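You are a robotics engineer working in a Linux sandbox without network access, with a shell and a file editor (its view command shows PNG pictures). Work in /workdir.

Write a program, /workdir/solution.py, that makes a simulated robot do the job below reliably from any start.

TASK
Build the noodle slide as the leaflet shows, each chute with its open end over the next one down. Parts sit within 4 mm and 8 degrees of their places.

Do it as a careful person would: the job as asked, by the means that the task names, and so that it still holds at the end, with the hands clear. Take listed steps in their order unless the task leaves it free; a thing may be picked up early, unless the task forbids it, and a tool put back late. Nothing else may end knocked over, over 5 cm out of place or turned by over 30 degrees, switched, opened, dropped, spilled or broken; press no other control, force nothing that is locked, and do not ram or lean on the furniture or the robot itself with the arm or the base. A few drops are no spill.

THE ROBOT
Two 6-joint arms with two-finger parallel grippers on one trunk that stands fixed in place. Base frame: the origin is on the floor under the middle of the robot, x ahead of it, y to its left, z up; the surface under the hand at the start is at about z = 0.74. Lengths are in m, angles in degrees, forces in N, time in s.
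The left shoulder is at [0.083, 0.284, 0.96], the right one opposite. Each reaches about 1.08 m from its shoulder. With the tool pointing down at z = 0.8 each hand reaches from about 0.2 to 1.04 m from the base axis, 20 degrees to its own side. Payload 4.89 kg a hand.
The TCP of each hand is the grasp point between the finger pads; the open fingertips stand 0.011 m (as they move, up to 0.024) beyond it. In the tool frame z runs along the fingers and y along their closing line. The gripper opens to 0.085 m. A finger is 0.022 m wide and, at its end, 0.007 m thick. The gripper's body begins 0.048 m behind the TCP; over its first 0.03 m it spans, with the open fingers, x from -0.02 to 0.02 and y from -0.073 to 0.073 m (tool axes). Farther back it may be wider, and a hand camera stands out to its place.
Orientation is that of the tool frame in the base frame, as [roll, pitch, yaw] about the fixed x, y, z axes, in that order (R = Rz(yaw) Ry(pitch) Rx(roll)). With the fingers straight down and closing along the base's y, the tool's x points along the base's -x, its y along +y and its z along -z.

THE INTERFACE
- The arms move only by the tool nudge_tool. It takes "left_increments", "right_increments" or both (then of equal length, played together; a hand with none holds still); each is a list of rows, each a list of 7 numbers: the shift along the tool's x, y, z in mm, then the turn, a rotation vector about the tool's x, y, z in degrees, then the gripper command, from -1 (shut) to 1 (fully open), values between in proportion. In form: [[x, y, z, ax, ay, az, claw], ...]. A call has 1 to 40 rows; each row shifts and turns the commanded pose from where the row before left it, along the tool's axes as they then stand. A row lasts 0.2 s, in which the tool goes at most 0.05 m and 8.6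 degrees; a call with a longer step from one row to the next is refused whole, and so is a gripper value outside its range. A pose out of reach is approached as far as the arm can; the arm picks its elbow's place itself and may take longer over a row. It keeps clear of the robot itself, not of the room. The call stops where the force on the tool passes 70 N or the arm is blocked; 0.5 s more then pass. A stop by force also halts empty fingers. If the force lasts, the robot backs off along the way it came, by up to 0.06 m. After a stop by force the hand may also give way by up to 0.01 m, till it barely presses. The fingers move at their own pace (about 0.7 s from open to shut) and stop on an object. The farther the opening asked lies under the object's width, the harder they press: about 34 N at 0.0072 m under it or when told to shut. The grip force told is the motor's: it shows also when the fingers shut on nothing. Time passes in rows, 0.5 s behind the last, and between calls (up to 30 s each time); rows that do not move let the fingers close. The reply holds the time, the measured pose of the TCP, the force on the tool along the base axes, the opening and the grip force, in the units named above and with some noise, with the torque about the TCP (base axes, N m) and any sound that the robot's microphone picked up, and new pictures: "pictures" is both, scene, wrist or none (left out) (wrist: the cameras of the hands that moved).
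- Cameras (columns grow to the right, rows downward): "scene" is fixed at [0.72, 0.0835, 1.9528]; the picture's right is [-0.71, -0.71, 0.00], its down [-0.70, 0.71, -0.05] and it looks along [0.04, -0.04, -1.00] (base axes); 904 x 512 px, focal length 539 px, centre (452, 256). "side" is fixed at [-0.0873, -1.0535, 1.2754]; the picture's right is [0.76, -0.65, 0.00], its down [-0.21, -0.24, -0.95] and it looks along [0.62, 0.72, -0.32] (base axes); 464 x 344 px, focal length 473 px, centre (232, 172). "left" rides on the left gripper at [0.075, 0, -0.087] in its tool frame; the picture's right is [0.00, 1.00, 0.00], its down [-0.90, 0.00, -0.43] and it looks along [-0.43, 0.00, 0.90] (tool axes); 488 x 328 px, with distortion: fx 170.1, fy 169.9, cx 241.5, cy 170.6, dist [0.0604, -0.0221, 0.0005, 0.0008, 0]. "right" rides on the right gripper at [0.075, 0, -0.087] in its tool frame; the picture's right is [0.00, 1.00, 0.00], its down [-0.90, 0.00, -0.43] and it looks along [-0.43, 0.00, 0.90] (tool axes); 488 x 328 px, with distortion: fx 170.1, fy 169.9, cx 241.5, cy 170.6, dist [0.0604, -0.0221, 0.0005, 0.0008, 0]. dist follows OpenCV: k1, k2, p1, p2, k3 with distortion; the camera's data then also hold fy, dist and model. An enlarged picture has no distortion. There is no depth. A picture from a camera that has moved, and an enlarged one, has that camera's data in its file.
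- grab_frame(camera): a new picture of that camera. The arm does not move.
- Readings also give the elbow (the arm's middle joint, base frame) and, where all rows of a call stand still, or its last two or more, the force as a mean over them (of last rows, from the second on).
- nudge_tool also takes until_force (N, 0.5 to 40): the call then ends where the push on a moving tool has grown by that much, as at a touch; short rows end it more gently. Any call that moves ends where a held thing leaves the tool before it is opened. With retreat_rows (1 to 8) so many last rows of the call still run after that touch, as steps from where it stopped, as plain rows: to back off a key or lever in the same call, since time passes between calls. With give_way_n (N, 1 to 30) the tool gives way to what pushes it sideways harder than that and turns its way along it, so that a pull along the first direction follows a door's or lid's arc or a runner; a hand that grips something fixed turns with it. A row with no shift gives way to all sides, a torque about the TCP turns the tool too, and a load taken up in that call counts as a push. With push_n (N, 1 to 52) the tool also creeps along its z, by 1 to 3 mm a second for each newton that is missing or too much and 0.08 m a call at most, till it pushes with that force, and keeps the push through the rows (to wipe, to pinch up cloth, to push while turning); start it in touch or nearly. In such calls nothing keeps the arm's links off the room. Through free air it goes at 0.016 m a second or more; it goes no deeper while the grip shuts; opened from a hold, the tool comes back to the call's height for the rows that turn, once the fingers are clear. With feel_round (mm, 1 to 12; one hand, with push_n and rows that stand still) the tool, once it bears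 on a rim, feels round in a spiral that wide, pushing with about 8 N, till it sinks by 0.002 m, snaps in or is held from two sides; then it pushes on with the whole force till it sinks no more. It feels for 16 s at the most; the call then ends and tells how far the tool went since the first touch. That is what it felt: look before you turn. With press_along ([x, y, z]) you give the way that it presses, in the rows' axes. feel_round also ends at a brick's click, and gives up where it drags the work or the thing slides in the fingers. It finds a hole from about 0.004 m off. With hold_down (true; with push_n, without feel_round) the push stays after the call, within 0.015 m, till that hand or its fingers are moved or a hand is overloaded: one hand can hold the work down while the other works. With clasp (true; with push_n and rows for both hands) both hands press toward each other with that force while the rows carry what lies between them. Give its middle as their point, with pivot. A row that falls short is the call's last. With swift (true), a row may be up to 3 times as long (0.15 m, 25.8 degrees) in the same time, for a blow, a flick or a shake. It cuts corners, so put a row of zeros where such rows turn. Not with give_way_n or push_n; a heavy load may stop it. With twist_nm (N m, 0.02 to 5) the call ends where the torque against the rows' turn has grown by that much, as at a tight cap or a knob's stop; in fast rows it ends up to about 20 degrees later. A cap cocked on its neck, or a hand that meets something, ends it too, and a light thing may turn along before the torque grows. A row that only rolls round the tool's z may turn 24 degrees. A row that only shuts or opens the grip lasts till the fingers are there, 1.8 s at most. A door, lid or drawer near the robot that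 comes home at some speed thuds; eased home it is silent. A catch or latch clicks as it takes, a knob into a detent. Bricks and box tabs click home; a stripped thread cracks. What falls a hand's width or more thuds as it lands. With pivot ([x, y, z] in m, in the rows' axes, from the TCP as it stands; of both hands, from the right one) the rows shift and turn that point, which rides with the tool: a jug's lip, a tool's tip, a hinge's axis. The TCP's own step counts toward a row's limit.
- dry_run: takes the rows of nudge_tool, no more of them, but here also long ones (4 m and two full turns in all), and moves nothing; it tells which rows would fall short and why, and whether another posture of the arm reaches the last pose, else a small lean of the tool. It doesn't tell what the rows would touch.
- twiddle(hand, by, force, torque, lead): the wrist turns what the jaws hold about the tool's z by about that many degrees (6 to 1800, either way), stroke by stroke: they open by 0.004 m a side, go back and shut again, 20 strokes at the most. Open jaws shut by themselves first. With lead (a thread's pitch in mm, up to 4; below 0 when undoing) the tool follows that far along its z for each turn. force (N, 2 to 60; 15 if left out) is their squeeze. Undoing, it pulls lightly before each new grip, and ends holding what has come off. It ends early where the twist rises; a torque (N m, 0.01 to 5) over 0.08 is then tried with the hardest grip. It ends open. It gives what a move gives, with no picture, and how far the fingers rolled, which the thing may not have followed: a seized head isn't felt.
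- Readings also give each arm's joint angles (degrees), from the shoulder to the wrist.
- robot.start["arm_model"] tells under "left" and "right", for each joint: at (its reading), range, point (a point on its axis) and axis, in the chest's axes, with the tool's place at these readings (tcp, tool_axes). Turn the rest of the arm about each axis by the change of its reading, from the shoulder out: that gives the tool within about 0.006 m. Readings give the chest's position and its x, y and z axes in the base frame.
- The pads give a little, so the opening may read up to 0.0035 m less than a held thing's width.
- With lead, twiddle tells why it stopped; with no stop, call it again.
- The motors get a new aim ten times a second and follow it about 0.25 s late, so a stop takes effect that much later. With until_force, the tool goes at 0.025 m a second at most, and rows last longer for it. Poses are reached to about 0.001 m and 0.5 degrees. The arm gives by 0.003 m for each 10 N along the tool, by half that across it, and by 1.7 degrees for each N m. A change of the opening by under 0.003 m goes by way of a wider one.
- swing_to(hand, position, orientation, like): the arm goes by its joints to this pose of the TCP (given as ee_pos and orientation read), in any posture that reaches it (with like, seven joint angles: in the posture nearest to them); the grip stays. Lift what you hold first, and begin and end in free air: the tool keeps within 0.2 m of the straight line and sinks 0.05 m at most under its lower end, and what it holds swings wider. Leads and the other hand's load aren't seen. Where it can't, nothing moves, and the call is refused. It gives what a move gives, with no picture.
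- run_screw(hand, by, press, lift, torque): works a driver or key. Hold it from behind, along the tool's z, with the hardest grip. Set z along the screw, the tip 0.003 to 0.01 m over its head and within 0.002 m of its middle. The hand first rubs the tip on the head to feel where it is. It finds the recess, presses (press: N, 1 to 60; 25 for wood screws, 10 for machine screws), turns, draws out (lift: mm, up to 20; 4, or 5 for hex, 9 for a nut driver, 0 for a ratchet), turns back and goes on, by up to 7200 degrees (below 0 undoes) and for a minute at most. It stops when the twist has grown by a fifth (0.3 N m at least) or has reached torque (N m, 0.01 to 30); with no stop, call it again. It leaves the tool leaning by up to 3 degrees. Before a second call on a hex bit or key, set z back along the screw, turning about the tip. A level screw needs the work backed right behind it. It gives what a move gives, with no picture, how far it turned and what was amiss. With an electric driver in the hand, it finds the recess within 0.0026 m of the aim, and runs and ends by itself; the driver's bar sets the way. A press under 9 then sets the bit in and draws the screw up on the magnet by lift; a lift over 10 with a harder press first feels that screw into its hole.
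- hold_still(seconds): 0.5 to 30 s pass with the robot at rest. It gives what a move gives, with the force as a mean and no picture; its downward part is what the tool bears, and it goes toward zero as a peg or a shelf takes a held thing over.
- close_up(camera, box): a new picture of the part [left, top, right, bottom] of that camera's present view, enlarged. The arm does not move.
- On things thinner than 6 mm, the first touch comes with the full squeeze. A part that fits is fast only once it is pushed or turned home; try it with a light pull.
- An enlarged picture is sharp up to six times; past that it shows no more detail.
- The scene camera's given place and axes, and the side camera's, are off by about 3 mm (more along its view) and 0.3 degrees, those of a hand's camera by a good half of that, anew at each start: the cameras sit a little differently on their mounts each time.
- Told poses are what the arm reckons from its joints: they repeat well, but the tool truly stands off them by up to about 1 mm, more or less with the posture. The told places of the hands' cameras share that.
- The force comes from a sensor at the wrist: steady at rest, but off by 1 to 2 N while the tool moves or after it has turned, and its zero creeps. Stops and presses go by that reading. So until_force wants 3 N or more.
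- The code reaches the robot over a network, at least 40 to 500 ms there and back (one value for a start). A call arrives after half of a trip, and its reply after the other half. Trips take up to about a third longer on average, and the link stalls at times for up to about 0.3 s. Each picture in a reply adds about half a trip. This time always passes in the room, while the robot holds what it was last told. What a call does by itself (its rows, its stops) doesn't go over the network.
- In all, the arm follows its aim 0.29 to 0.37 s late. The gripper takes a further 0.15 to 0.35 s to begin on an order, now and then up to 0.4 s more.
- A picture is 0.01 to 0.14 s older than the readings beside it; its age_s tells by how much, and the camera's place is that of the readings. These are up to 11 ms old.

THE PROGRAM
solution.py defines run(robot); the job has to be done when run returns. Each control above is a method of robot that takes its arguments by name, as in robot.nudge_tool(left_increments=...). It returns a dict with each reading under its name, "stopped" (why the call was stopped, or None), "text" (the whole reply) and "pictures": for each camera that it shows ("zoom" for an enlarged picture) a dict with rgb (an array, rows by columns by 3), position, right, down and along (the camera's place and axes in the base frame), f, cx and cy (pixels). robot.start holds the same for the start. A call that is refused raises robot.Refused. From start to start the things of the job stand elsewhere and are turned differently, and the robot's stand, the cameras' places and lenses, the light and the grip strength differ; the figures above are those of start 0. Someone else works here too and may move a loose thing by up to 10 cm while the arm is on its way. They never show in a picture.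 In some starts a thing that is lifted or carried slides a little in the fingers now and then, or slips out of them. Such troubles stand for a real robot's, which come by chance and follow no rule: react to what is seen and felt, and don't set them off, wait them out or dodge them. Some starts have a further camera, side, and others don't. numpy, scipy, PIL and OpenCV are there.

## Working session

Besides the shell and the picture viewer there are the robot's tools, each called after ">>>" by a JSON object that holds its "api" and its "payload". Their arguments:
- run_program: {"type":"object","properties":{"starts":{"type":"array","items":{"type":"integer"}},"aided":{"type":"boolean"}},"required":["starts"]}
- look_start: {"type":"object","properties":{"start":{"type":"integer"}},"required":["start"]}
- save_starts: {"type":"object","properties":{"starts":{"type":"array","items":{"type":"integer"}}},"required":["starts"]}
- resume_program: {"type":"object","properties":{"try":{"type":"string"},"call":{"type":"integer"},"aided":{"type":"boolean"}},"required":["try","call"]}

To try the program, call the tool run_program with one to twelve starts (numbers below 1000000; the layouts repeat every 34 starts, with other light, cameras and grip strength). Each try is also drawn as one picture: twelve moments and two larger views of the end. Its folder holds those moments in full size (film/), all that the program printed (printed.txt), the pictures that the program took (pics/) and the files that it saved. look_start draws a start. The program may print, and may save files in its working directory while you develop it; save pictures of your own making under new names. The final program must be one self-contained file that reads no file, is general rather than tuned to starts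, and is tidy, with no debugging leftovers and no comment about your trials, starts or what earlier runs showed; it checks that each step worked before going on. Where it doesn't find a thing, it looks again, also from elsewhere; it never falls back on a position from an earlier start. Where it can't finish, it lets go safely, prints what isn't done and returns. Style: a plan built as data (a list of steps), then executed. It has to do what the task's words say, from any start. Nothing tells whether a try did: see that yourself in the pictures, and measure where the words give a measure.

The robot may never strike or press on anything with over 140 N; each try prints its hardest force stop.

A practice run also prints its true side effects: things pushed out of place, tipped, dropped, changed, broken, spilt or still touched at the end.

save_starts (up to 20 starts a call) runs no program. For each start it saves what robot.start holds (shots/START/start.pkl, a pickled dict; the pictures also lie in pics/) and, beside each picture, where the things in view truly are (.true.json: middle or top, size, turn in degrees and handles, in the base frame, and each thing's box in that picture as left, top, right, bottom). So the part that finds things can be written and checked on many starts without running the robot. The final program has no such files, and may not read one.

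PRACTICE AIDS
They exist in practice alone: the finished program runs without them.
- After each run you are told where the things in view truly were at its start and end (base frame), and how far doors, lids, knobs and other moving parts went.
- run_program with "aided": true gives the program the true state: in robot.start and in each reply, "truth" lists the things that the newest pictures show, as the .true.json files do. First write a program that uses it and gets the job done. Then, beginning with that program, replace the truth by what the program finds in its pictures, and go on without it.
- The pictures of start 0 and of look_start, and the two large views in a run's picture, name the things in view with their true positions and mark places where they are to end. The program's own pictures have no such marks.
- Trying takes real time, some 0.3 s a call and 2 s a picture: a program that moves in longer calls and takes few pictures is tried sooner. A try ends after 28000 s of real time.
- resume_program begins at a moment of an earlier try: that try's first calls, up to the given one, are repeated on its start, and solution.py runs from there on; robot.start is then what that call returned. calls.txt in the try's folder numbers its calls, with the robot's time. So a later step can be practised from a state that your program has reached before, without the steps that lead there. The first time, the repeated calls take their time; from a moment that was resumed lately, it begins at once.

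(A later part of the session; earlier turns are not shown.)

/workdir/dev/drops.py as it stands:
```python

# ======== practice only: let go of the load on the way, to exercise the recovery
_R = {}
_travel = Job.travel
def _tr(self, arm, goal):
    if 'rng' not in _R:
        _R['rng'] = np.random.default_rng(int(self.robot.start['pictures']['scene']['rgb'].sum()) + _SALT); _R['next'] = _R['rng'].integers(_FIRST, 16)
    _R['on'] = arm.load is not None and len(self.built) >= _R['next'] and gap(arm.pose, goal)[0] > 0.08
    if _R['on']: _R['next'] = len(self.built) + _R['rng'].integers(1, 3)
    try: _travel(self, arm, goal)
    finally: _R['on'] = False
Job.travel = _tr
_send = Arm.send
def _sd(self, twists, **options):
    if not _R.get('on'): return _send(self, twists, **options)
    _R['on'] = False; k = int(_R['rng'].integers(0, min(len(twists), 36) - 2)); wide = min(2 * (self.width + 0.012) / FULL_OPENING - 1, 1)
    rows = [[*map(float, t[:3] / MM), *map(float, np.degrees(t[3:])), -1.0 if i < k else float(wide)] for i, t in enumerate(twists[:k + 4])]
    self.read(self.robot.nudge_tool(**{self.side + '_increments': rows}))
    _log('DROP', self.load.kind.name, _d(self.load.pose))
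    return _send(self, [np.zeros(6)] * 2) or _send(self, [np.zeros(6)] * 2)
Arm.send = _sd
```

```bash
cd /workdir; wc -l src/*.py; cat dev/build.sh; cat src/60_job.py
```

```text
    77 src/10_geom.py
   154 src/20_shapes.py
   102 src/22_robot.py
   128 src/25_kinds.py
   119 src/30_fit.py
   134 src/32_fit.py
   186 src/34_search.py
   109 src/40_arm.py
   246 src/50_plan.py
   754 src/60_job.py
  2009 total
#!/bin/bash
cd /workdir
cat src/*.py > solution.py
[ "$1" = final ] || cat dev/debug.py >> solution.py
if [ "$1" = drops ]; then echo "_SALT, _FIRST = ${2:-0}, ${3:-0}" >> solution.py; cat dev/drops.py >> solution.py; fi
python3 -c "
import time; t=time.time(); import solution; print('ok %.1f'%(time.time()-t))"


# ---------------------------------------------------------------- the plan

Step = collections.namedtuple('Step', 'number kind site facing', defaults=[0])

PLAN = [  # the leaflet's steps; facing is the turn of a chute's open end or the nozzle on the base
    Step(2, WHEEL, 'forks'),
    Step(2, CUP, 'ring'),
    Step(3, LONG_POST, 'first peg'),
    Step(3, LONG_POST, 'second peg'),
    Step(3, LONG_POST, 'third peg'),
    Step(3, LONG_POST, 'fourth peg'),
    Step(3, SHORT_POST, 'fifth peg'),
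    Step(4, LONG_POST, 'first peg'),
    Step(4, LONG_POST, 'second peg'),
    Step(4, SHORT_POST, 'first peg'),
    Step(4, SHORT_POST, 'third peg'),
    Step(5, CHUTE, 'fifth peg', 180),
    Step(6, CHUTE, 'fourth peg', -90),
    Step(7, CHUTE, 'third peg'),
    Step(8, CHUTE, 'second peg'),
    Step(9, SPOUT, 'first peg')]

KINDS = list(dict.fromkeys(step.kind for step in PLAN))
PEG = Shape(peg(0, 0, 0, DARK))
PATIENCE = 6


def steps_under(step):
    return [s for s in PLAN[:PLAN.index(step)] if s.site == step.site]


def seat_of(step):
    """The pose that the leaflet gives a step's part, in the frame of the base."""
    height = sum(s.kind.height for s in steps_under(step))
    return shift(*np.multiply(SITES[step.site], MM) + height * Z_AXIS) @ turn(Z_AXIS, step.facing)


def faces_of(things):
    return [carry(thing.pose, thing.shape.faces) for thing in things]


def around(points, margin):
    """Corners of the box that holds the points with a margin."""
    return np.array(list(itertools.product(*zip(points.min(0) - margin, points.max(0) + margin))))


def levelled(pose, height=None):
    yaw = math.degrees(math.atan2(pose[1, 0] - pose[0, 1], pose[0, 0] + pose[1, 1]))
    return shift(*pose[:2, 3], pose[2, 3] if height is None else height) @ turn(Z_AXIS, yaw)


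def refine(shape, pose, views, loose, screens=(), frame=None, reach=5.0, spin=False):
    """Agreement and pose after a fit; with spin, the turn of a post's square peg is searched for too."""
    start = pose
    pose = fit(shape, pose, views, loose, frame, screens, reach)
    if spin and shape in (LONG_POST.shape, SHORT_POST.shape):
        twist = max((turn(Z_AXIS, angle) for angle in range(-45, 45, 5)),
                    key=lambda twist: agreement(shape, pose @ twist, views, screens))
        pose = fit(shape, pose @ twist, views, loose, frame, screens, 1.5, prior=start @ twist)
    return Match(agreement(shape, pose, views, screens), pose)


Match = collections.namedtuple('Match', 'quality pose')


def best_of(matches):
    return max(matches, key=lambda match: match.quality)


class Job:
    """What is known of the table, and the actions that build the slide."""

    def __init__(self, robot):
        self.robot = robot
        self.arms = [Arm(robot, 'left'), Arm(robot, 'right')]
        self.table = self.base = self.leaflet = self.overview = None
        self.loose, self.built, self.stands = [], {}, []
        self.banned = []
        self.scene_mount = np.eye(4)

    # ------------------------------------------------------------ what stands where

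    def things(self, without=None):
        """Everything on the table."""
        things = [self.base, self.leaflet, *self.loose, *self.built.values()]
        things += [] if without and without.kind is WHEEL else self.stands
        return [t for t in things if t and t is not without and t.carrier not in self.arms]

    def curtains(self, without):
        """Copies of the built chutes and of loose parts that rest high up. They fill the room under
        these, out of which nothing can be lifted."""
        roofs = [thing for thing in self.things(without) if thing.kind is CHUTE or thing in self.loose]
        return [Thing(roof.kind, shift(z=-drop) @ roof.pose) for roof in roofs
                for drop in np.arange(0.03, roof.corners[:, 2].min() - TABLE, 0.03)]

    def is_roofed(self, part):
        return Obstacles(self.curtains(part)).distance(carry(part.pose, part.shape.cloud)) < 3 * MM

    def obstacles_without(self, part):
        return Obstacles(self.things(part) + self.curtains(part))

    def is_reachable(self, part, obstacles):
        return bool(Chooser(self.arms, self.arms, lambda _: obstacles, self.is_bare, headroom=0).takes(part))

    def screens(self, without):
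        return faces_of(t for t in self.things(without) if t not in self.stands)

    def slide(self):
        """The base with what is built on it, and the faces of the other things."""
        members = [(BASE.shape, np.eye(4))] + [(part.shape, part.local) for part in self.built.values()]
        return Assembly(members), faces_of(t for t in self.things() if t in self.loose or t is self.leaflet)

    def to_do(self):
        return [step for step in PLAN if step not in self.built]

    def missing(self, kind):
        return sum(step.kind is kind for step in self.to_do()) - sum(part.kind is kind for part in self.loose)

    def place_of(self, step):
        return self.base.pose @ seat_of(step)

    def on_base(self, point):
        x, y, _ = carry(inverse(self.base.pose), point) / MM
        return abs(x) < 155 and abs(y) < 107

    def level_at(self, point):
        """The height of what a thing at that point lies on."""
        return TABLE + (15 if self.on_base(point) else 2) * MM

    def is_bare(self, points):
        """Whether the table showed bare under each point."""
        under = self.overview.pixels(points * (1, 1, 0) + TABLE * Z_AXIS)
        inside = ((points[..., :2] > self.table[0] + 0.015) & (points[..., :2] < self.table[1] - 0.015)).all(-1)
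        return inside & (self.overview.lookup(self.overview.labels, under, OTHER) == WOOD)

    def free_spots(self):
        """Places on the bare table where a part can be set down."""
        (near, right), (_, left) = self.table
        grid = np.array(list(itertools.product(np.arange(near, 1.02, 0.02), np.arange(right, left, 0.02), [TABLE])))
        return grid[self.is_bare(grid[:, None] + np.r_[circle(25, 0, count=12), circle(12, 0, count=6)] * MM).all(1)]

    # ------------------------------------------------------------ moving

    def travel(self, arm, goal):
        """Bring an arm to a pose by a clear way, with the other arm out of the way."""
        for other in self.arms:
            if other is not arm and goal is not arm.rest:
                self.park(other)
        stops = route(arm, Obstacles(self.things()), goal)
        if stops is None:
            raise Setback(f'there is no clear way for the {arm.side} arm')
        poses = []
        for leg in zip(stops, stops[1:]):
            if np.abs(leg[1] - leg[0]).max() > 0.05:
                poses += [arm.linkage.place(joints)[0] for joints in sweep(arm, leg, 29 * MM, 7)]
                poses.append(poses[-1])
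        arm.follow(poses, pause=2)

    def park(self, arm):
        if gap(arm.pose, arm.rest)[0] > 0.03:
            self.travel(arm, arm.rest)

    def arm_near(self, point):
        return self.arms[int(point[1] < 0)]

    def lookout(self, arm, point, distance, spin):
        """A pose from which a hand looks at a point, with its wrist spun by about so much; or None."""
        heading = math.degrees(math.atan2(*(point - arm.linkage.root)[1::-1]))
        obstacles = Obstacles(self.things())
        for farther, lean, more in itertools.product((0, 0.04, 0.08, 0.12), (15, 30, 45), (0, 20, -20)):
            pose = shift(*point) @ pointing(heading, lean) @ turn(Z_AXIS, spin + more) @ shift(z=-distance - farther)
            if arm.linkage.solve(pose)[0][2] > 25 and obstacles.allow(arm, pose, arm.opening, 20 * MM, arm.load):
                return pose
        return None

    def views_of(self, arm, point, distance, spins, cuts=(None,)):
        """Pictures from several sides of a point; cuts are the sets of points to take a picture of."""
        for spin in spins:
            pose = self.lookout(arm, point, distance, spin)
            if pose is not None:
                self.travel(arm, pose)
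                yield from (arm.look(points, past_load=True) for points in cuts)

    def views_round(self, arm, part, count=2, margin=10 * MM):
        """Close pictures of a part from several sides."""
        views = self.views_of(arm, part.middle, 0.08 + margin, (80, -80, 0, 150), [around(part.corners, margin)])
        return list(itertools.islice(views, count))

    # ------------------------------------------------------------ surveying the table

    def scene_view(self, zoom=3):
        """The scene camera's picture, stitched from close-ups of the table."""
        whole = self.robot.grab_frame(camera='scene')['pictures']['scene']
        plain = View(whole)
        table = plain.paint(np.zeros_like(plain.blind), [oblong(580, 1200, -720, 720, 760) * MM])
        columns, rows = (np.linspace(0, size, zoom + 1).round().astype(int).tolist() for size in plain.size)
        boxes = [[left, top, right, bottom] for left, right in zip(columns, columns[1:])
                 for top, bottom in zip(rows, rows[1:]) if table[top:bottom, left:right].mean() > 0.02]
        tiles = [self.robot.close_up(camera='scene', box=box)['pictures']['zoom'] for box in boxes]
        view = View(stitch(whole, tiles, zoom), self.scene_mount)
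        view.balance(FOREGROUND)
        return view

    def survey(self):
        """Look over the whole table with the arms drawn back, and account for every part."""
        for arm in self.arms:
            self.park(arm)
            arm.opening = FULL_OPENING
        view = self.overview = self.scene_view()
        self.loose = [part for part in self.loose if self.on_base(part.middle) or self.shows(part, view)]
        self.find_fixtures(view)
        if all(arm.calibrated for arm in self.arms):
            self.audit()
        else:
            self.calibrate()
        self.search()

    def find_fixtures(self, view):
        """Find the table, the leaflet and the base."""
        self.table = find_table(view)
        for arm in self.arms:
            arm.wall = self.table[1, 1]
        self.find_leaflet([view])
        if self.base and self.follow_base([view]):
            return
        pose = find_large(view, BASE, self.table)
        if pose is None:
            raise Setback('the base is not to be seen')
        self.base = self.base or Thing(BASE, pose)
        self.base.pose = levelled(pose, TABLE)

    def find_leaflet(self, views):
        """Search the whole table for the leaflet, then its far half alone."""
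        for view, nearest in itertools.product(views, (self.table[0, 0], self.table[:, 0].mean())):
            pose = find_large(view, LEAFLET, np.array([(nearest, self.table[0, 1]), self.table[1]]))
            if pose is not None:
                self.leaflet = Thing(LEAFLET, pose)
                return

    def follow_base(self, views):
        """Fit the slide near its known pose; tells whether it is there."""
        shape, screens = self.slide()
        firm, loose = (refine(shape, levelled(self.base.pose, TABLE), views,
                              spread((mm, mm, 0.2), (0.02, 0.02, mm / 4)), screens, reach=mm + 1.5) for mm in (1, 7))
        quality, pose = loose if loose.quality > firm.quality + 0.05 else firm
        if quality > 0.35:
            self.base.pose = pose
        return quality > 0.35

    def calibrate(self):
        """Learn how the cameras sit and tint, from looks at the base from several sides."""
        quarters = [carry(self.base.pose, oblong(x - 60, x + 60, y - 50, y + 50, 20) * MM)
                    for x in (-95, 95) for y in (-55, 55)]
        loose, screens = spread((10, 10, 0.2), (0.02, 0.02, 2)), self.screens(self.base)
        for arm in self.arms:
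            views = list(self.views_of(arm, self.base.middle, 0.13, (-110, 0, 110), [None] + quarters))
            wide = views[::1 + len(quarters)]
            if not views:
                raise Setback(f'the {arm.side} arm cannot look at the base')
            arm.gains = np.median([view.balance(FOREGROUND) for view in wide], axis=0)
            for view in views:
                view.develop(arm.gains)
            pose = fit(BASE.shape, self.base.pose, wide, loose, screens=screens, reach=14)
            for reach in (6, 2):
                pose = fit(BASE.shape, pose, views, loose, screens=screens, reach=reach, prior=self.base.pose,
                           mount_loose=spread((2, 2, 3), 0.2))
            if agreement(BASE.shape, pose, views, screens) < 0.45:
                raise Setback(f'the {arm.side} camera does not show the base where it should be')
            self.base.pose, arm.mount, arm.calibrated = pose, views[0].mount, True
            self.find_leaflet([] if self.leaflet else wide)
        view = self.overview
        fit(BASE.shape, self.base.pose, [view], spread(0.01, 0.001), reach=14, mount_loose=spread((3, 3, 5), 0.3))
        self.scene_mount = view.mount
        self.find_fixtures(view)

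    def shows(self, part, view):
        """Whether a picture shows a part where it is thought to be."""
        quality, pose = refine(part.shape, part.pose, [view], spread((3, 3, 0.3), (0.3, 0.3, 3)), self.screens(part),
                               reach=3)
        return quality > 0.33 and gap(pose, part.pose)[0] < 5 * MM

    def sits(self, part, views):
        """Whether close pictures show a part on the seat that its pose names."""
        quality, pose = refine(part.shape, part.pose, views, spread((1.5, 1.5, 3), (1.5, 1.5, 3)), self.screens(part),
                               reach=4)
        distance, angle = gap(pose, part.pose)
        return quality > 0.42 and distance < 3.8 * MM and angle < 6

    def audit(self):
        """Check the built parts and whatever else is on the base. A part that has left its seat counts as
        loose again, and one that has come to sit on the next seat as built."""
        for step, part in reversed(list(self.built.items())):
            covered = any(step in steps_under(other) for other in self.built)
            if not covered and not self.shows(part, self.overview):
                views = self.views_round(self.arm_near(part.middle), part)
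                if views and not self.sits(part, views):
                    self.loosen(step)
        for part in [part for part in self.loose if self.on_base(part.middle)]:
            self.examine(part)
        for step in self.to_do()[:1]:
            part = Thing(step.kind, self.place_of(step))
            if self.missing(step.kind) and self.sits(part, self.views_round(self.arm_near(part.middle), part)):
< truncated lines 324-488 >
...ose for pose in poses if obstacles.allow(arm, pose, arm.width, 6 * MM, part))
        if arm.follow([next(clear, poses[0])], 5 * MM, until_force=20):
            raise Setback(f'the {part.kind.name} is caught on something')

    # ------------------------------------------------------------ placing a part

    def check_hold(self, arm):
        """Measure how the load sits in the fingers."""
        part = arm.load
        views = [arm.look(around(part.corners, 2 * MM))]
        pads, slipped = arm.pose @ shift(z=12 * MM), spread((5, 1, 5), (4, 8, 6))
        firm = refine(part.shape, part.pose, views, spread((0.7, 0.4, 0.7), (0.7, 0.7, 2)), (), pads, 2.5)
        loose = refine(part.shape, part.pose, views, slipped, (), pads, 6)
        if max(firm.quality, loose.quality) < 0.55 or gap(loose.pose, firm.pose)[1] > 3:
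            slips = [shift(x * MM, 0, z * MM) @ turn(Y_AXIS, angle)
                     for x, z, angle in itertools.product((-8, 0, 8), (0, 10), (-25, 0, 25))]
            starts = [pads @ slip @ inverse(pads) @ part.pose for slip in slips + [turn(X_AXIS, a) for a in (-12, 12)]]
            loose = best_of([loose] + [refine(part.shape, start, views, slipped, (), pads, 6, True) for start in starts])
            loose = best_of([loose, refine(part.shape, loose.pose, views, slipped, (), pads, 6)])
        quality, pose = loose if loose.quality > firm.quality + 0.04 else firm
        if quality < 0.3:
            raise Setback(f'the {part.kind.name} does not show in the fingers')
        part.pose = pose

    def handiest(self, arm, goals):
        """The goal that the load can best be brought to as it is held, or None."""
        part = arm.load
        tools = goals @ inverse(part.local)
        costs = awkwardness(arm, tools, part.kind.depth + 15 * MM)
        costs += np.abs(arm.linkage.solve(tools)[0] - arm.linkage.solve(arm.pose)[0]).max(1) / 250
        obstacles = self.obstacles_without(part)
        for k in np.argsort(costs)[:np.isfinite(costs).sum()]:
            if all(obstacles.allow(arm, tools[k] @ shift(z=-back * MM), arm.grip.opening, MM, floor=TABLE)
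                   for back in (0, 25, 50, 75)):
                return goals[k]
        return None

    def goal_on(self, arm, seat):
        goal = self.handiest(arm, seat @ arm.load.kind.twins)
        if goal is None:
            raise Setback(f'the {arm.load.kind.name} cannot be put in place as it is held')
        return goal

    def viewpoint(self, arm, goal):
        """A pose near a goal from which the camera sees the seat past the load."""
        part = arm.load
        tool = goal @ inverse(part.local)
        marks = carry(goal, np.r_[circle(9, 12, count=8), circle(15, 0, count=8)] * MM)
        held = carry(inverse(arm.eye), np.concatenate([Gripper.at(arm.width).faces, carry(part.local, part.shape.faces)]))
        others = faces_of(t for t in (*self.built.values(), self.leaflet)
                          if t and np.linalg.norm(t.pose[:2, 3] - goal[:2, 3]) > 10 * MM)
        others = np.concatenate(others + [held[:0]])
        options = []
        for rise, aside, heading in itertools.product((18, 35, 55), (15, 30, 45, 65), range(0, 360, 30)):
            pose = shift(*carry(turn(Z_AXIS, heading), np.array([aside, 0, rise]) * MM)) @ shift(z=part.kind.depth) @ tool
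            seen = carry(inverse(pose @ arm.eye), marks)
            lost = hidden(seen, np.concatenate([held, carry(inverse(pose @ arm.eye), others)]))
            lost |= (np.abs(seen[:, :2]) > seen[:, 2:] * (1.2, 0.85)).any(1)
            options.append((300 * lost.mean() + aside + 0.7 * rise, len(options), pose))
        obstacles = Obstacles(self.things())
        for *_, pose in sorted(options):
            if obstacles.allow(arm, pose, arm.width, 10 * MM, part):
                return pose
        raise Setback(f'there is no room to bring the {part.kind.name} near its place')

    def measure_seat(self, arm, step):
        """The pose that a step's part is to take, as this hand's camera sees it."""
        if not self.follow_base([arm.look(past_load=True)]):
            raise Setback('the base is not where it was')
        seat, under = self.place_of(step), steps_under(step)
        if step.site not in PEGS:
            return seat
        views = [arm.look(carry(seat, around(PEG.corners, 14 * MM)), past_load=True)]
        if not under:
            return fit(PEG, seat, views, spread((0.7, 0.7, 0.01), 0.01), screens=self.screens(self.base), reach=2)
        post = self.built[under[-1]]
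        quality, pose = refine(post.shape, post.pose, views, spread((1.5, 1.5, 0.02), (0.1, 0.1, 2)),
                               self.screens(post), reach=3)
        if quality < 0.3:
            raise Setback(f'the post on the {step.site} does not show')
        top = levelled(pose @ shift(z=post.kind.height)) @ turn(Z_AXIS, step.facing)
        return between(top, shift(*(top - seat)[:3, 3]) @ seat, 0.6)

    def lower(self, arm, goal, depth):
        """Bring the load straight down to a pose, gently; how far short of it the load stopped."""
        tool = goal @ inverse(arm.load.local)
        if not any(arm.follow([shift(z=depth + above * MM) @ tool], 4 * MM, 2, until_force=5) for above in (8, 4, 1.5)):
            for force in (5, 8):
                arm.follow([shift(z=-1 * MM) @ tool], 1.5 * MM, 2, until_force=force)
                if not 2 * MM < arm.load.pose[2, 3] - goal[2, 3] < depth - 3 * MM:
                    break
        return arm.load.pose[2, 3] - goal[2, 3]

    def release(self, arm):
        """Open the fingers and draw the hand back."""
        arm.load.ride_on(None)
        arm.load, arm.way_out = None, arm.pose @ BACKED_OFF
        self.withdraw(arm)

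    def withdraw(self, arm):
        arm.set_opening(min(max(arm.opening, arm.width + 12 * MM * (arm.opening == 0)), FULL_OPENING))
        way_out, arm.way_out = arm.way_out, None
        arm.follow([between(arm.pose, way_out, 0.4)], 6 * MM, 0)
        arm.follow([way_out], 12 * MM, 2)

    def mount(self, arm, step):
        """Put the load on its seat, and see that it sits there."""
        part, depth = arm.load, arm.load.kind.depth
        self.banned.append(self.goal_on(arm, self.place_of(step)) @ inverse(part.local))
        for offsets in ([(0, 0)], [(0, 0)], circle(2, 0, count=6)[:, :2]):
            self.travel(arm, self.viewpoint(arm, self.goal_on(arm, self.place_of(step))))
            seat = self.measure_seat(arm, step)
            self.check_hold(arm)
            goal = self.goal_on(arm, seat)
            above = shift(z=depth + 15 * MM) @ goal @ inverse(part.local)
            self.travel(arm, above)
            if any(self.lower(arm, shift(x * MM, y * MM) @ goal, depth) < 2.8 * MM for x, y in offsets):
                self.banned.pop()
                self.release(arm)
                part.pose = seat
                return self.confirm(arm, step, part)
            arm.follow([above], 5 * MM)
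        raise Setback(f'the {part.kind.name} does not go onto the {step.site}')

    def confirm(self, arm, step, part):
        """Count a part as built if pictures show it on its seat."""
        views = [arm.look(around(part.corners, 4 * MM))]
        if not self.sits(part, views) and not self.sits(part, views + self.views_round(arm, part)):
            raise Setback(f'the {part.kind.name} does not sit on the {step.site}')
        self.record(step, part)

    def set_down(self, arm, stage):
        """Put the load on the bare table."""
        part = arm.load
        self.travel(arm, shift(z=30 * MM) @ stage @ inverse(part.local))
        self.check_hold(arm)
        if self.lower(arm, stage, 0) > 5 * MM:
            raise Setback(f'the {part.kind.name} met something on its way down')
        self.release(arm)
        part.pose = stage

    # ------------------------------------------------------------ the steps

    def do(self, step):
        """Carry a part to the step's place, by way of the table where one grip will not do."""
        for _ in range(8):
            parts = [part for part in self.loose if part.kind is step.kind]
            if not parts:
                raise Setback(f'no {step.kind.name} is to be seen')
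            goals, spots = self.place_of(step) @ step.kind.twins, self.free_spots()
            plan = self.choose(parts, goals, self.arms, spots)
            if plan is None and not self.make_room(parts, Thing(step.kind, goals[0])):
                raise Setback(f'no grip is free on a {step.kind.name}')
            if plan and (plan := self.fetch(plan, goals, spots)):
                if plan.stage is None:
                    return self.mount(plan.arm, step)
                self.set_down(plan.arm, plan.stage)
        raise Setback(f'no {step.kind.name} could be brought to the {step.site}')

    def make_room(self, parts, *places):
        """Look at wanted parts from close by, or else move away a loose part that is near them or the places;
        tells whether either was done."""
        for part in parts:
            if not part.inspected:
                self.examine(part)
                return True
        wanted = np.concatenate([thing.corners for thing in (*parts, *places)])
        gaps = {part: Obstacles([part]).distance(wanted) for part in self.loose if part not in parts}
        return any(self.move_aside(part) for part in sorted(gaps, key=gaps.get) if gaps[part] < 0.07)

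    def take_down(self, part):
        """Take off the part that was built last, if the slide shuts in a loose one; tells whether it was done."""
        fixed = [thing for thing in self.things(part) if not thing.kind.grips or thing.kind is WHEEL]
        if not self.built or not self.is_reachable(part, Obstacles(fixed)):
            return False
        step = list(self.built)[-1]
        top = self.loosen(step)
        moved = self.move_aside(top)
        if not moved and top in self.loose:
            self.record(step, top)
        return moved

    def whole_slide(self):
        """What is fixed or built, with the parts that are still to come."""
        standing = [thing for thing in self.things() if thing not in self.loose + self.stands]
        return Obstacles(standing + [Thing(step.kind, self.place_of(step)) for step in self.to_do()[:-1]])

    def clear_round_slide(self):
        """Move out the loose parts that lie on the base or that the growing slide would shut in."""
        slide = self.whole_slide()
        chooser = Chooser(self.arms, self.arms, lambda _: slide, self.is_bare)
        for part in sorted(self.loose, key=lambda part: -part.middle[2]):
            if part.kind is not WHEEL and (self.on_base(part.middle) or not chooser.is_handy(part)):
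                self.dig_out(part)

    def dig_out(self, part):
        """Move a part aside, after whatever shuts it in."""
        for _ in PLAN:
            if self.move_aside(part) or part not in self.loose:
                return
            shut_in = self.is_roofed(part) or not self.is_reachable(part, self.obstacles_without(part))
            if not (shut_in and (self.make_room([part]) or self.take_down(part))):
                return

    def move_aside(self, part):
        """Put a part on an open spot; tells whether a way was found to do so."""
        spots = self.free_spots()
        room = np.minimum(self.whole_slide().tree.query(spots)[0] - 0.03, Obstacles(self.loose).tree.query(spots)[0])
        spots = spots[room >= min(0.06, np.percentile(room, 80))] if len(spots) else spots
        for _ in range(3):
            plan = part in self.loose and part.kind is not WHEEL and self.choose([part], None, self.arms, spots)
            if not plan:
                break
            if plan := self.fetch(plan, None, spots):
                self.set_down(plan.arm, plan.stage)
                return True
        return False

    def resting_poses(self, part):
        """Sets of poses in which a part could be left: on its stand, upright on a free spot, or as it hangs."""
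        yield from (stand.pose @ WHEEL.twins for stand in self.stands if part.kind is WHEEL)
        spots = sorted(self.free_spots(), key=lambda spot: math.dist(spot, part.middle))
        chooser = Chooser((), (), self.obstacles_without, self.is_bare)
        for rest in (part.kind.rests[0], part.pose):
            low = carry(rest, part.shape.corners)[:, 2].min()
            centred = shift(*-carry(rest, part.shape.middle)[:2], -low) @ rest
            for spot in spots[::3]:
                stages = [shift(*spot) @ spin @ centred for spin in turns(Z_AXIS, 30)]
                yield np.reshape([stage for stage in stages if chooser.fits_at(part, stage)], (-1, 4, 4))

    def put_away(self, arm):
        """Get rid of the load gently: on a free spot if it can be brought to one, else where it is."""
        part = arm.load
        try:
            self.lift(arm)
            stages = (self.handiest(arm, poses) for poses in self.resting_poses(part) if len(poses))
            for stage in itertools.islice((stage for stage in stages if stage is not None), 1):
                self.travel(arm, shift(z=50 * MM) @ stage @ inverse(part.local))
        except Setback as setback:
            if not arm.holds():
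                raise
            print('Setback:', setback)
        arm.follow([shift(z=TABLE - 20 * MM - part.corners[:, 2].min()) @ arm.pose], 3 * MM, 2, until_force=4)
        self.release(arm)

    def free_hands(self):
        """After a setback, set down what is held and draw the hands out from among the parts."""
        for arm in self.arms:
            if arm.load and arm.holds():
                self.put_away(arm)
            elif arm.load:
                self.loose.remove(arm.load)
                arm.load = None
                arm.follow([shift(z=20 * MM) @ arm.pose], 6 * MM)
            elif arm.way_out is not None:
                self.withdraw(arm)

    def round(self):
        """Take stock and build what is left; tells whether the slide was found complete."""
        self.free_hands()
        self.survey()
        steps = self.to_do()
        if steps:
            self.clear_round_slide()
        for step in steps:
            self.do(step)
        return not steps


def run(robot):
    job = Job(robot)
    most, vain = 0, 0
    while vain < PATIENCE:
        try:
            if job.round():
                break
        except (Setback, robot.Refused) as setback:
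            print('Setback:', setback)
        most, vain = (len(job.built), 0) if len(job.built) > most else (most, vain + 1)
    for action in (job.free_hands, *(functools.partial(job.park, arm) for arm in job.arms)):
        try:
            action()
        except (Setback, robot.Refused) as setback:
            print('Could not draw back:', setback)
    if job.to_do():
        print('Not done:', ', '.join(f'{step.kind.name} on the {step.site}' for step in job.to_do()))
```

```bash
cd /workdir; sed -n 320,492p src/60_job.py
```

```text
        known, doubtful = np.zeros_like(view.blind), []
        for thing in self.things():
            if thing is not self.base and thing not in self.stands:
                view.paint(known, thing.shape.hulls, thing.pose)
        found = find_parts(view, [kind for kind in KINDS if self.missing(kind)], self.table,
                           cv2.dilate(known, np.ones((5, 5))), self.level_at,
                           faces_of([*self.loose, *self.built.values()]))
        for quality, kind, pose in sorted(found, key=lambda entry: -entry[0]):
            part = Thing(kind, pose)
            others = Obstacles([*self.loose, *self.built.values()])
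            overlap = (others.tree.query(carry(pose, kind.shape.cloud))[0] < 4 * MM).mean()
            tried = any(other.kind is kind and math.dist(other.middle, part.middle) < 15 * MM for other in refuted)
            if quality > least and self.missing(kind) and overlap < 0.25 and not tried:
                self.loose.append(part)
                if quality < 0.4 or upset(pose) or self.on_base(part.middle) or view is not self.overview:
                    doubtful.append(part)
        return doubtful

    def close_views(self):
        """Pictures from the hands, of the base and then of the whole table."""
        (near, right), (_, left) = self.table
        places = itertools.product((near + 0.1, near + 0.38), np.linspace(right + 0.13, left - 0.13, 5), [TABLE])
        yield from self.views_of(self.arm_near(self.base.middle), self.base.middle, 0.16, (0, 110, -110))
        for place in map(np.array, places):
            arm = self.arm_near(place)
            yield from self.views_of(arm, place, 0.16, (0, 120 * arm.linkage.sign))

    def search(self):
        """Find the missing parts, in the scene camera's picture or else from close by."""
        refuted, views = [], itertools.chain([self.overview], self.close_views())
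        while any(map(self.missing, KINDS)) and (view := next(views, None)):
            for _ in range(3):
                doubtful = self.add_parts(view, 0.1 + 0.03 * len(refuted), refuted)
                failed = [part for part in doubtful if not self.examine(part)]
                refuted += failed
                if not failed:
                    break

    # ------------------------------------------------------------ measuring a loose part

    def lookalikes(self, view, part):
        """A mask of where a view cannot tell a part's colours from those of other things."""
        mask = view.blind.copy()
        for other in self.things(part):
            if other.kind.colours == part.kind.colours and other not in self.stands:
                view.paint(mask, other.shape.hulls, other.pose)
        return mask

    def pin_down(self, part, views, starts):
        """The best match for a part in views from several sides: near some poses, or else however it lies."""
        def match(start):
            quality, pose = refine(part.shape, start, views, spread(10, 15), screens, reach=8, spin=True)
            return Match(quality * exposure(part.shape, pose, views, screens), pose)

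        screens = self.screens(part)
        best = best_of(map(match, starts))
        if best.quality < 0.65:
            masks = [self.lookalikes(view, part) for view in views]
            best = best_of([best, *map(match, poses_anyhow(part.shape, part.middle, views, masks))])
        return best

    def settle(self, part, match):
        """Take a good match for a part's pose, or else count the part as missing; tells which."""
        if match.quality > 0.4:
            part.pose, part.inspected = match.pose, True
        else:
            self.loose.remove(part)
        return part in self.loose

    def examine(self, part):
        """Go and look all round a part whose pose is in doubt; tells whether it is there."""
        views = self.views_round(self.arm_near(part.middle), part, 3, 30 * MM)
        part.inspected = True
        return not views or self.settle(part, self.pin_down(part, views, [part.pose]))

    def inspect(self, arm, part):
        """Measure a part from where the hand is; the pictures that it took, or None if the part has gone."""
        screens, view = self.screens(part), arm.look(around(part.corners, 8 * MM))
        _, _, guess = explain(view, [part.kind], view.pixels(part.middle), np.ones_like(view.blind),
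                              self.lookalikes(view, part), self.level_at(part.middle), screens)
        starts, views = [part.pose] + ([] if guess is None else [guess]), [view]
        quality, pose = best_of(refine(part.shape, start, views, spread((8, 8, 3), (tilt, tilt, 10)), screens, spin=True)
                                for start in starts for tilt in [0.15 if tilt_of(start) < 2 else 5])
        match = Match(quality * exposure(part.shape, pose, views, screens), pose)
        if quality > 0.25 and (match.quality < 0.55 or tilt_of(pose) > 2):
            views += self.views_round(arm, part)
            match = self.pin_down(part, views, [pose] + starts)
        return views if self.settle(part, match) else None

    # ------------------------------------------------------------ taking a part

    def choose(self, parts, goals, arms, spots):
        """The next carry for one of the parts: to a goal if one can be made, else to one of the spots."""
        parts = [part for part in parts if not self.is_roofed(part)]
        for headroom in (10 * MM, 0):
            chooser = Chooser(arms, self.arms, self.obstacles_without, self.is_bare, self.banned, headroom)
            plan = None if goals is None else chooser.direct(parts, goals)
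            plan = plan or next(filter(None, (chooser.relayed(part, goals, spots) for part in parts)), None)
            if plan:
                return plan
        return None

    def fetch(self, plan, goals, spots):
        """Go to the part of a planned carry and take it up; the carry as it then stands, or None."""
        arm, part = plan.arm, plan.part
        arm.opening = plan.grip.opening
        self.travel(arm, part.pose @ plan.grip.pose @ BACKED_OFF)
        views = self.inspect(arm, part)
        if views is None:
            self.add_parts(arm.look())
            if self.missing(part.kind):
                raise Setback(f'a {part.kind.name} is not where it was')
        plan = views and self.choose([part], goals, [arm], spots)
        if plan:
            self.take(arm, part, plan.grip, views)
        return plan

    def take(self, arm, part, grip, views):
        """Come down round a part, looking on the way, shut the fingers and lift it."""
        tool, name = part.pose @ grip.pose, part.kind.name
        self.banned.append(tool)
        arm.opening = grip.opening
        self.travel(arm, tool @ BACKED_OFF)
        arm.way_out = arm.pose
        screens, tilt = self.screens(part), 0.15 if tilt_of(part.pose) < 1 else 3
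        for back, stride in ((40, 8), (6, 4), (0, 2)):
            if arm.follow([part.pose @ grip.pose @ shift(z=-back * MM)], stride * MM, 2, until_force=6):
                raise Setback(f'the fingers met something near the {name}')
            if back:
                views = views + [arm.look(part.corners)]
                pose = fit(part.shape, part.pose, views, spread(3, (tilt, tilt, 3)), screens=screens, reach=3)
                if agreement(part.shape, pose, views[-1:], screens) < 0.3:
                    raise Setback(f'the {name} is not between the fingers')
                part.pose = pose
        arm.set_opening(0)
        if abs(arm.width - grip.width) > 6 * MM or arm.width < 0.8 * MM:
            raise Setback(f'the fingers did not shut on the {name} as they should')
        if part.kind is WHEEL and not self.stands:
            self.stands.append(Thing(WHEEL, part.pose))
        part.ride_on(arm)
        part.local = shift(y=-(part.local @ grip.pose)[1, 3]) @ part.local
        arm.load, arm.grip, arm.way_out = part, grip, None
        self.lift(arm)
        self.banned.pop()

    def lift(self, arm):
        """Raise the load straight up, off its seat and out from among what stands close round it."""
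        obstacles, part = Obstacles(self.things()), arm.load
        poses = [shift(z=part.kind.depth + rise * MM) @ arm.pose for rise in range(15, 200, 10)]
        clear = (pose for pose in poses if obstacles.allow(arm, pose, arm.width, 6 * MM, part))
        if arm.follow([next(clear, poses[0])], 5 * MM, until_force=20):
            raise Setback(f'the {part.kind.name} is caught on something')

    # ------------------------------------------------------------ placing a part

    def check_hold(self, arm):
        """Measure how the load sits in the fingers."""
        part = arm.load
        views = [arm.look(around(part.corners, 2 * MM))]
        pads, slipped = arm.pose @ shift(z=12 * MM), spread((5, 1, 5), (4, 8, 6))
        firm = refine(part.shape, part.pose, views, spread((0.7, 0.4, 0.7), (0.7, 0.7, 2)), (), pads, 2.5)
        loose = refine(part.shape, part.pose, views, slipped, (), pads, 6)
        if max(firm.quality, loose.quality) < 0.55 or gap(loose.pose, firm.pose)[1] > 3:
            slips = [shift(x * MM, 0, z * MM) @ turn(Y_AXIS, angle)
                     for x, z, angle in itertools.product((-8, 0, 8), (0, 10), (-25, 0, 25))]
            starts = [pads @ slip @ inverse(pads) @ part.pose for slip in slips + [turn(X_AXIS, a) for a in (-12, 12)]]
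            loose = best_of([loose] + [refine(part.shape, start, views, slipped, (), pads, 6, True) for start in starts])
            loose = best_of([loose, refine(part.shape, loose.pose, views, slipped, (), pads, 6)])
        quality, pose = loose if loose.quality > firm.quality + 0.04 else firm
        if quality < 0.3:
            raise Setback(f'the {part.kind.name} does not show in the fingers')
        part.pose = pose
```

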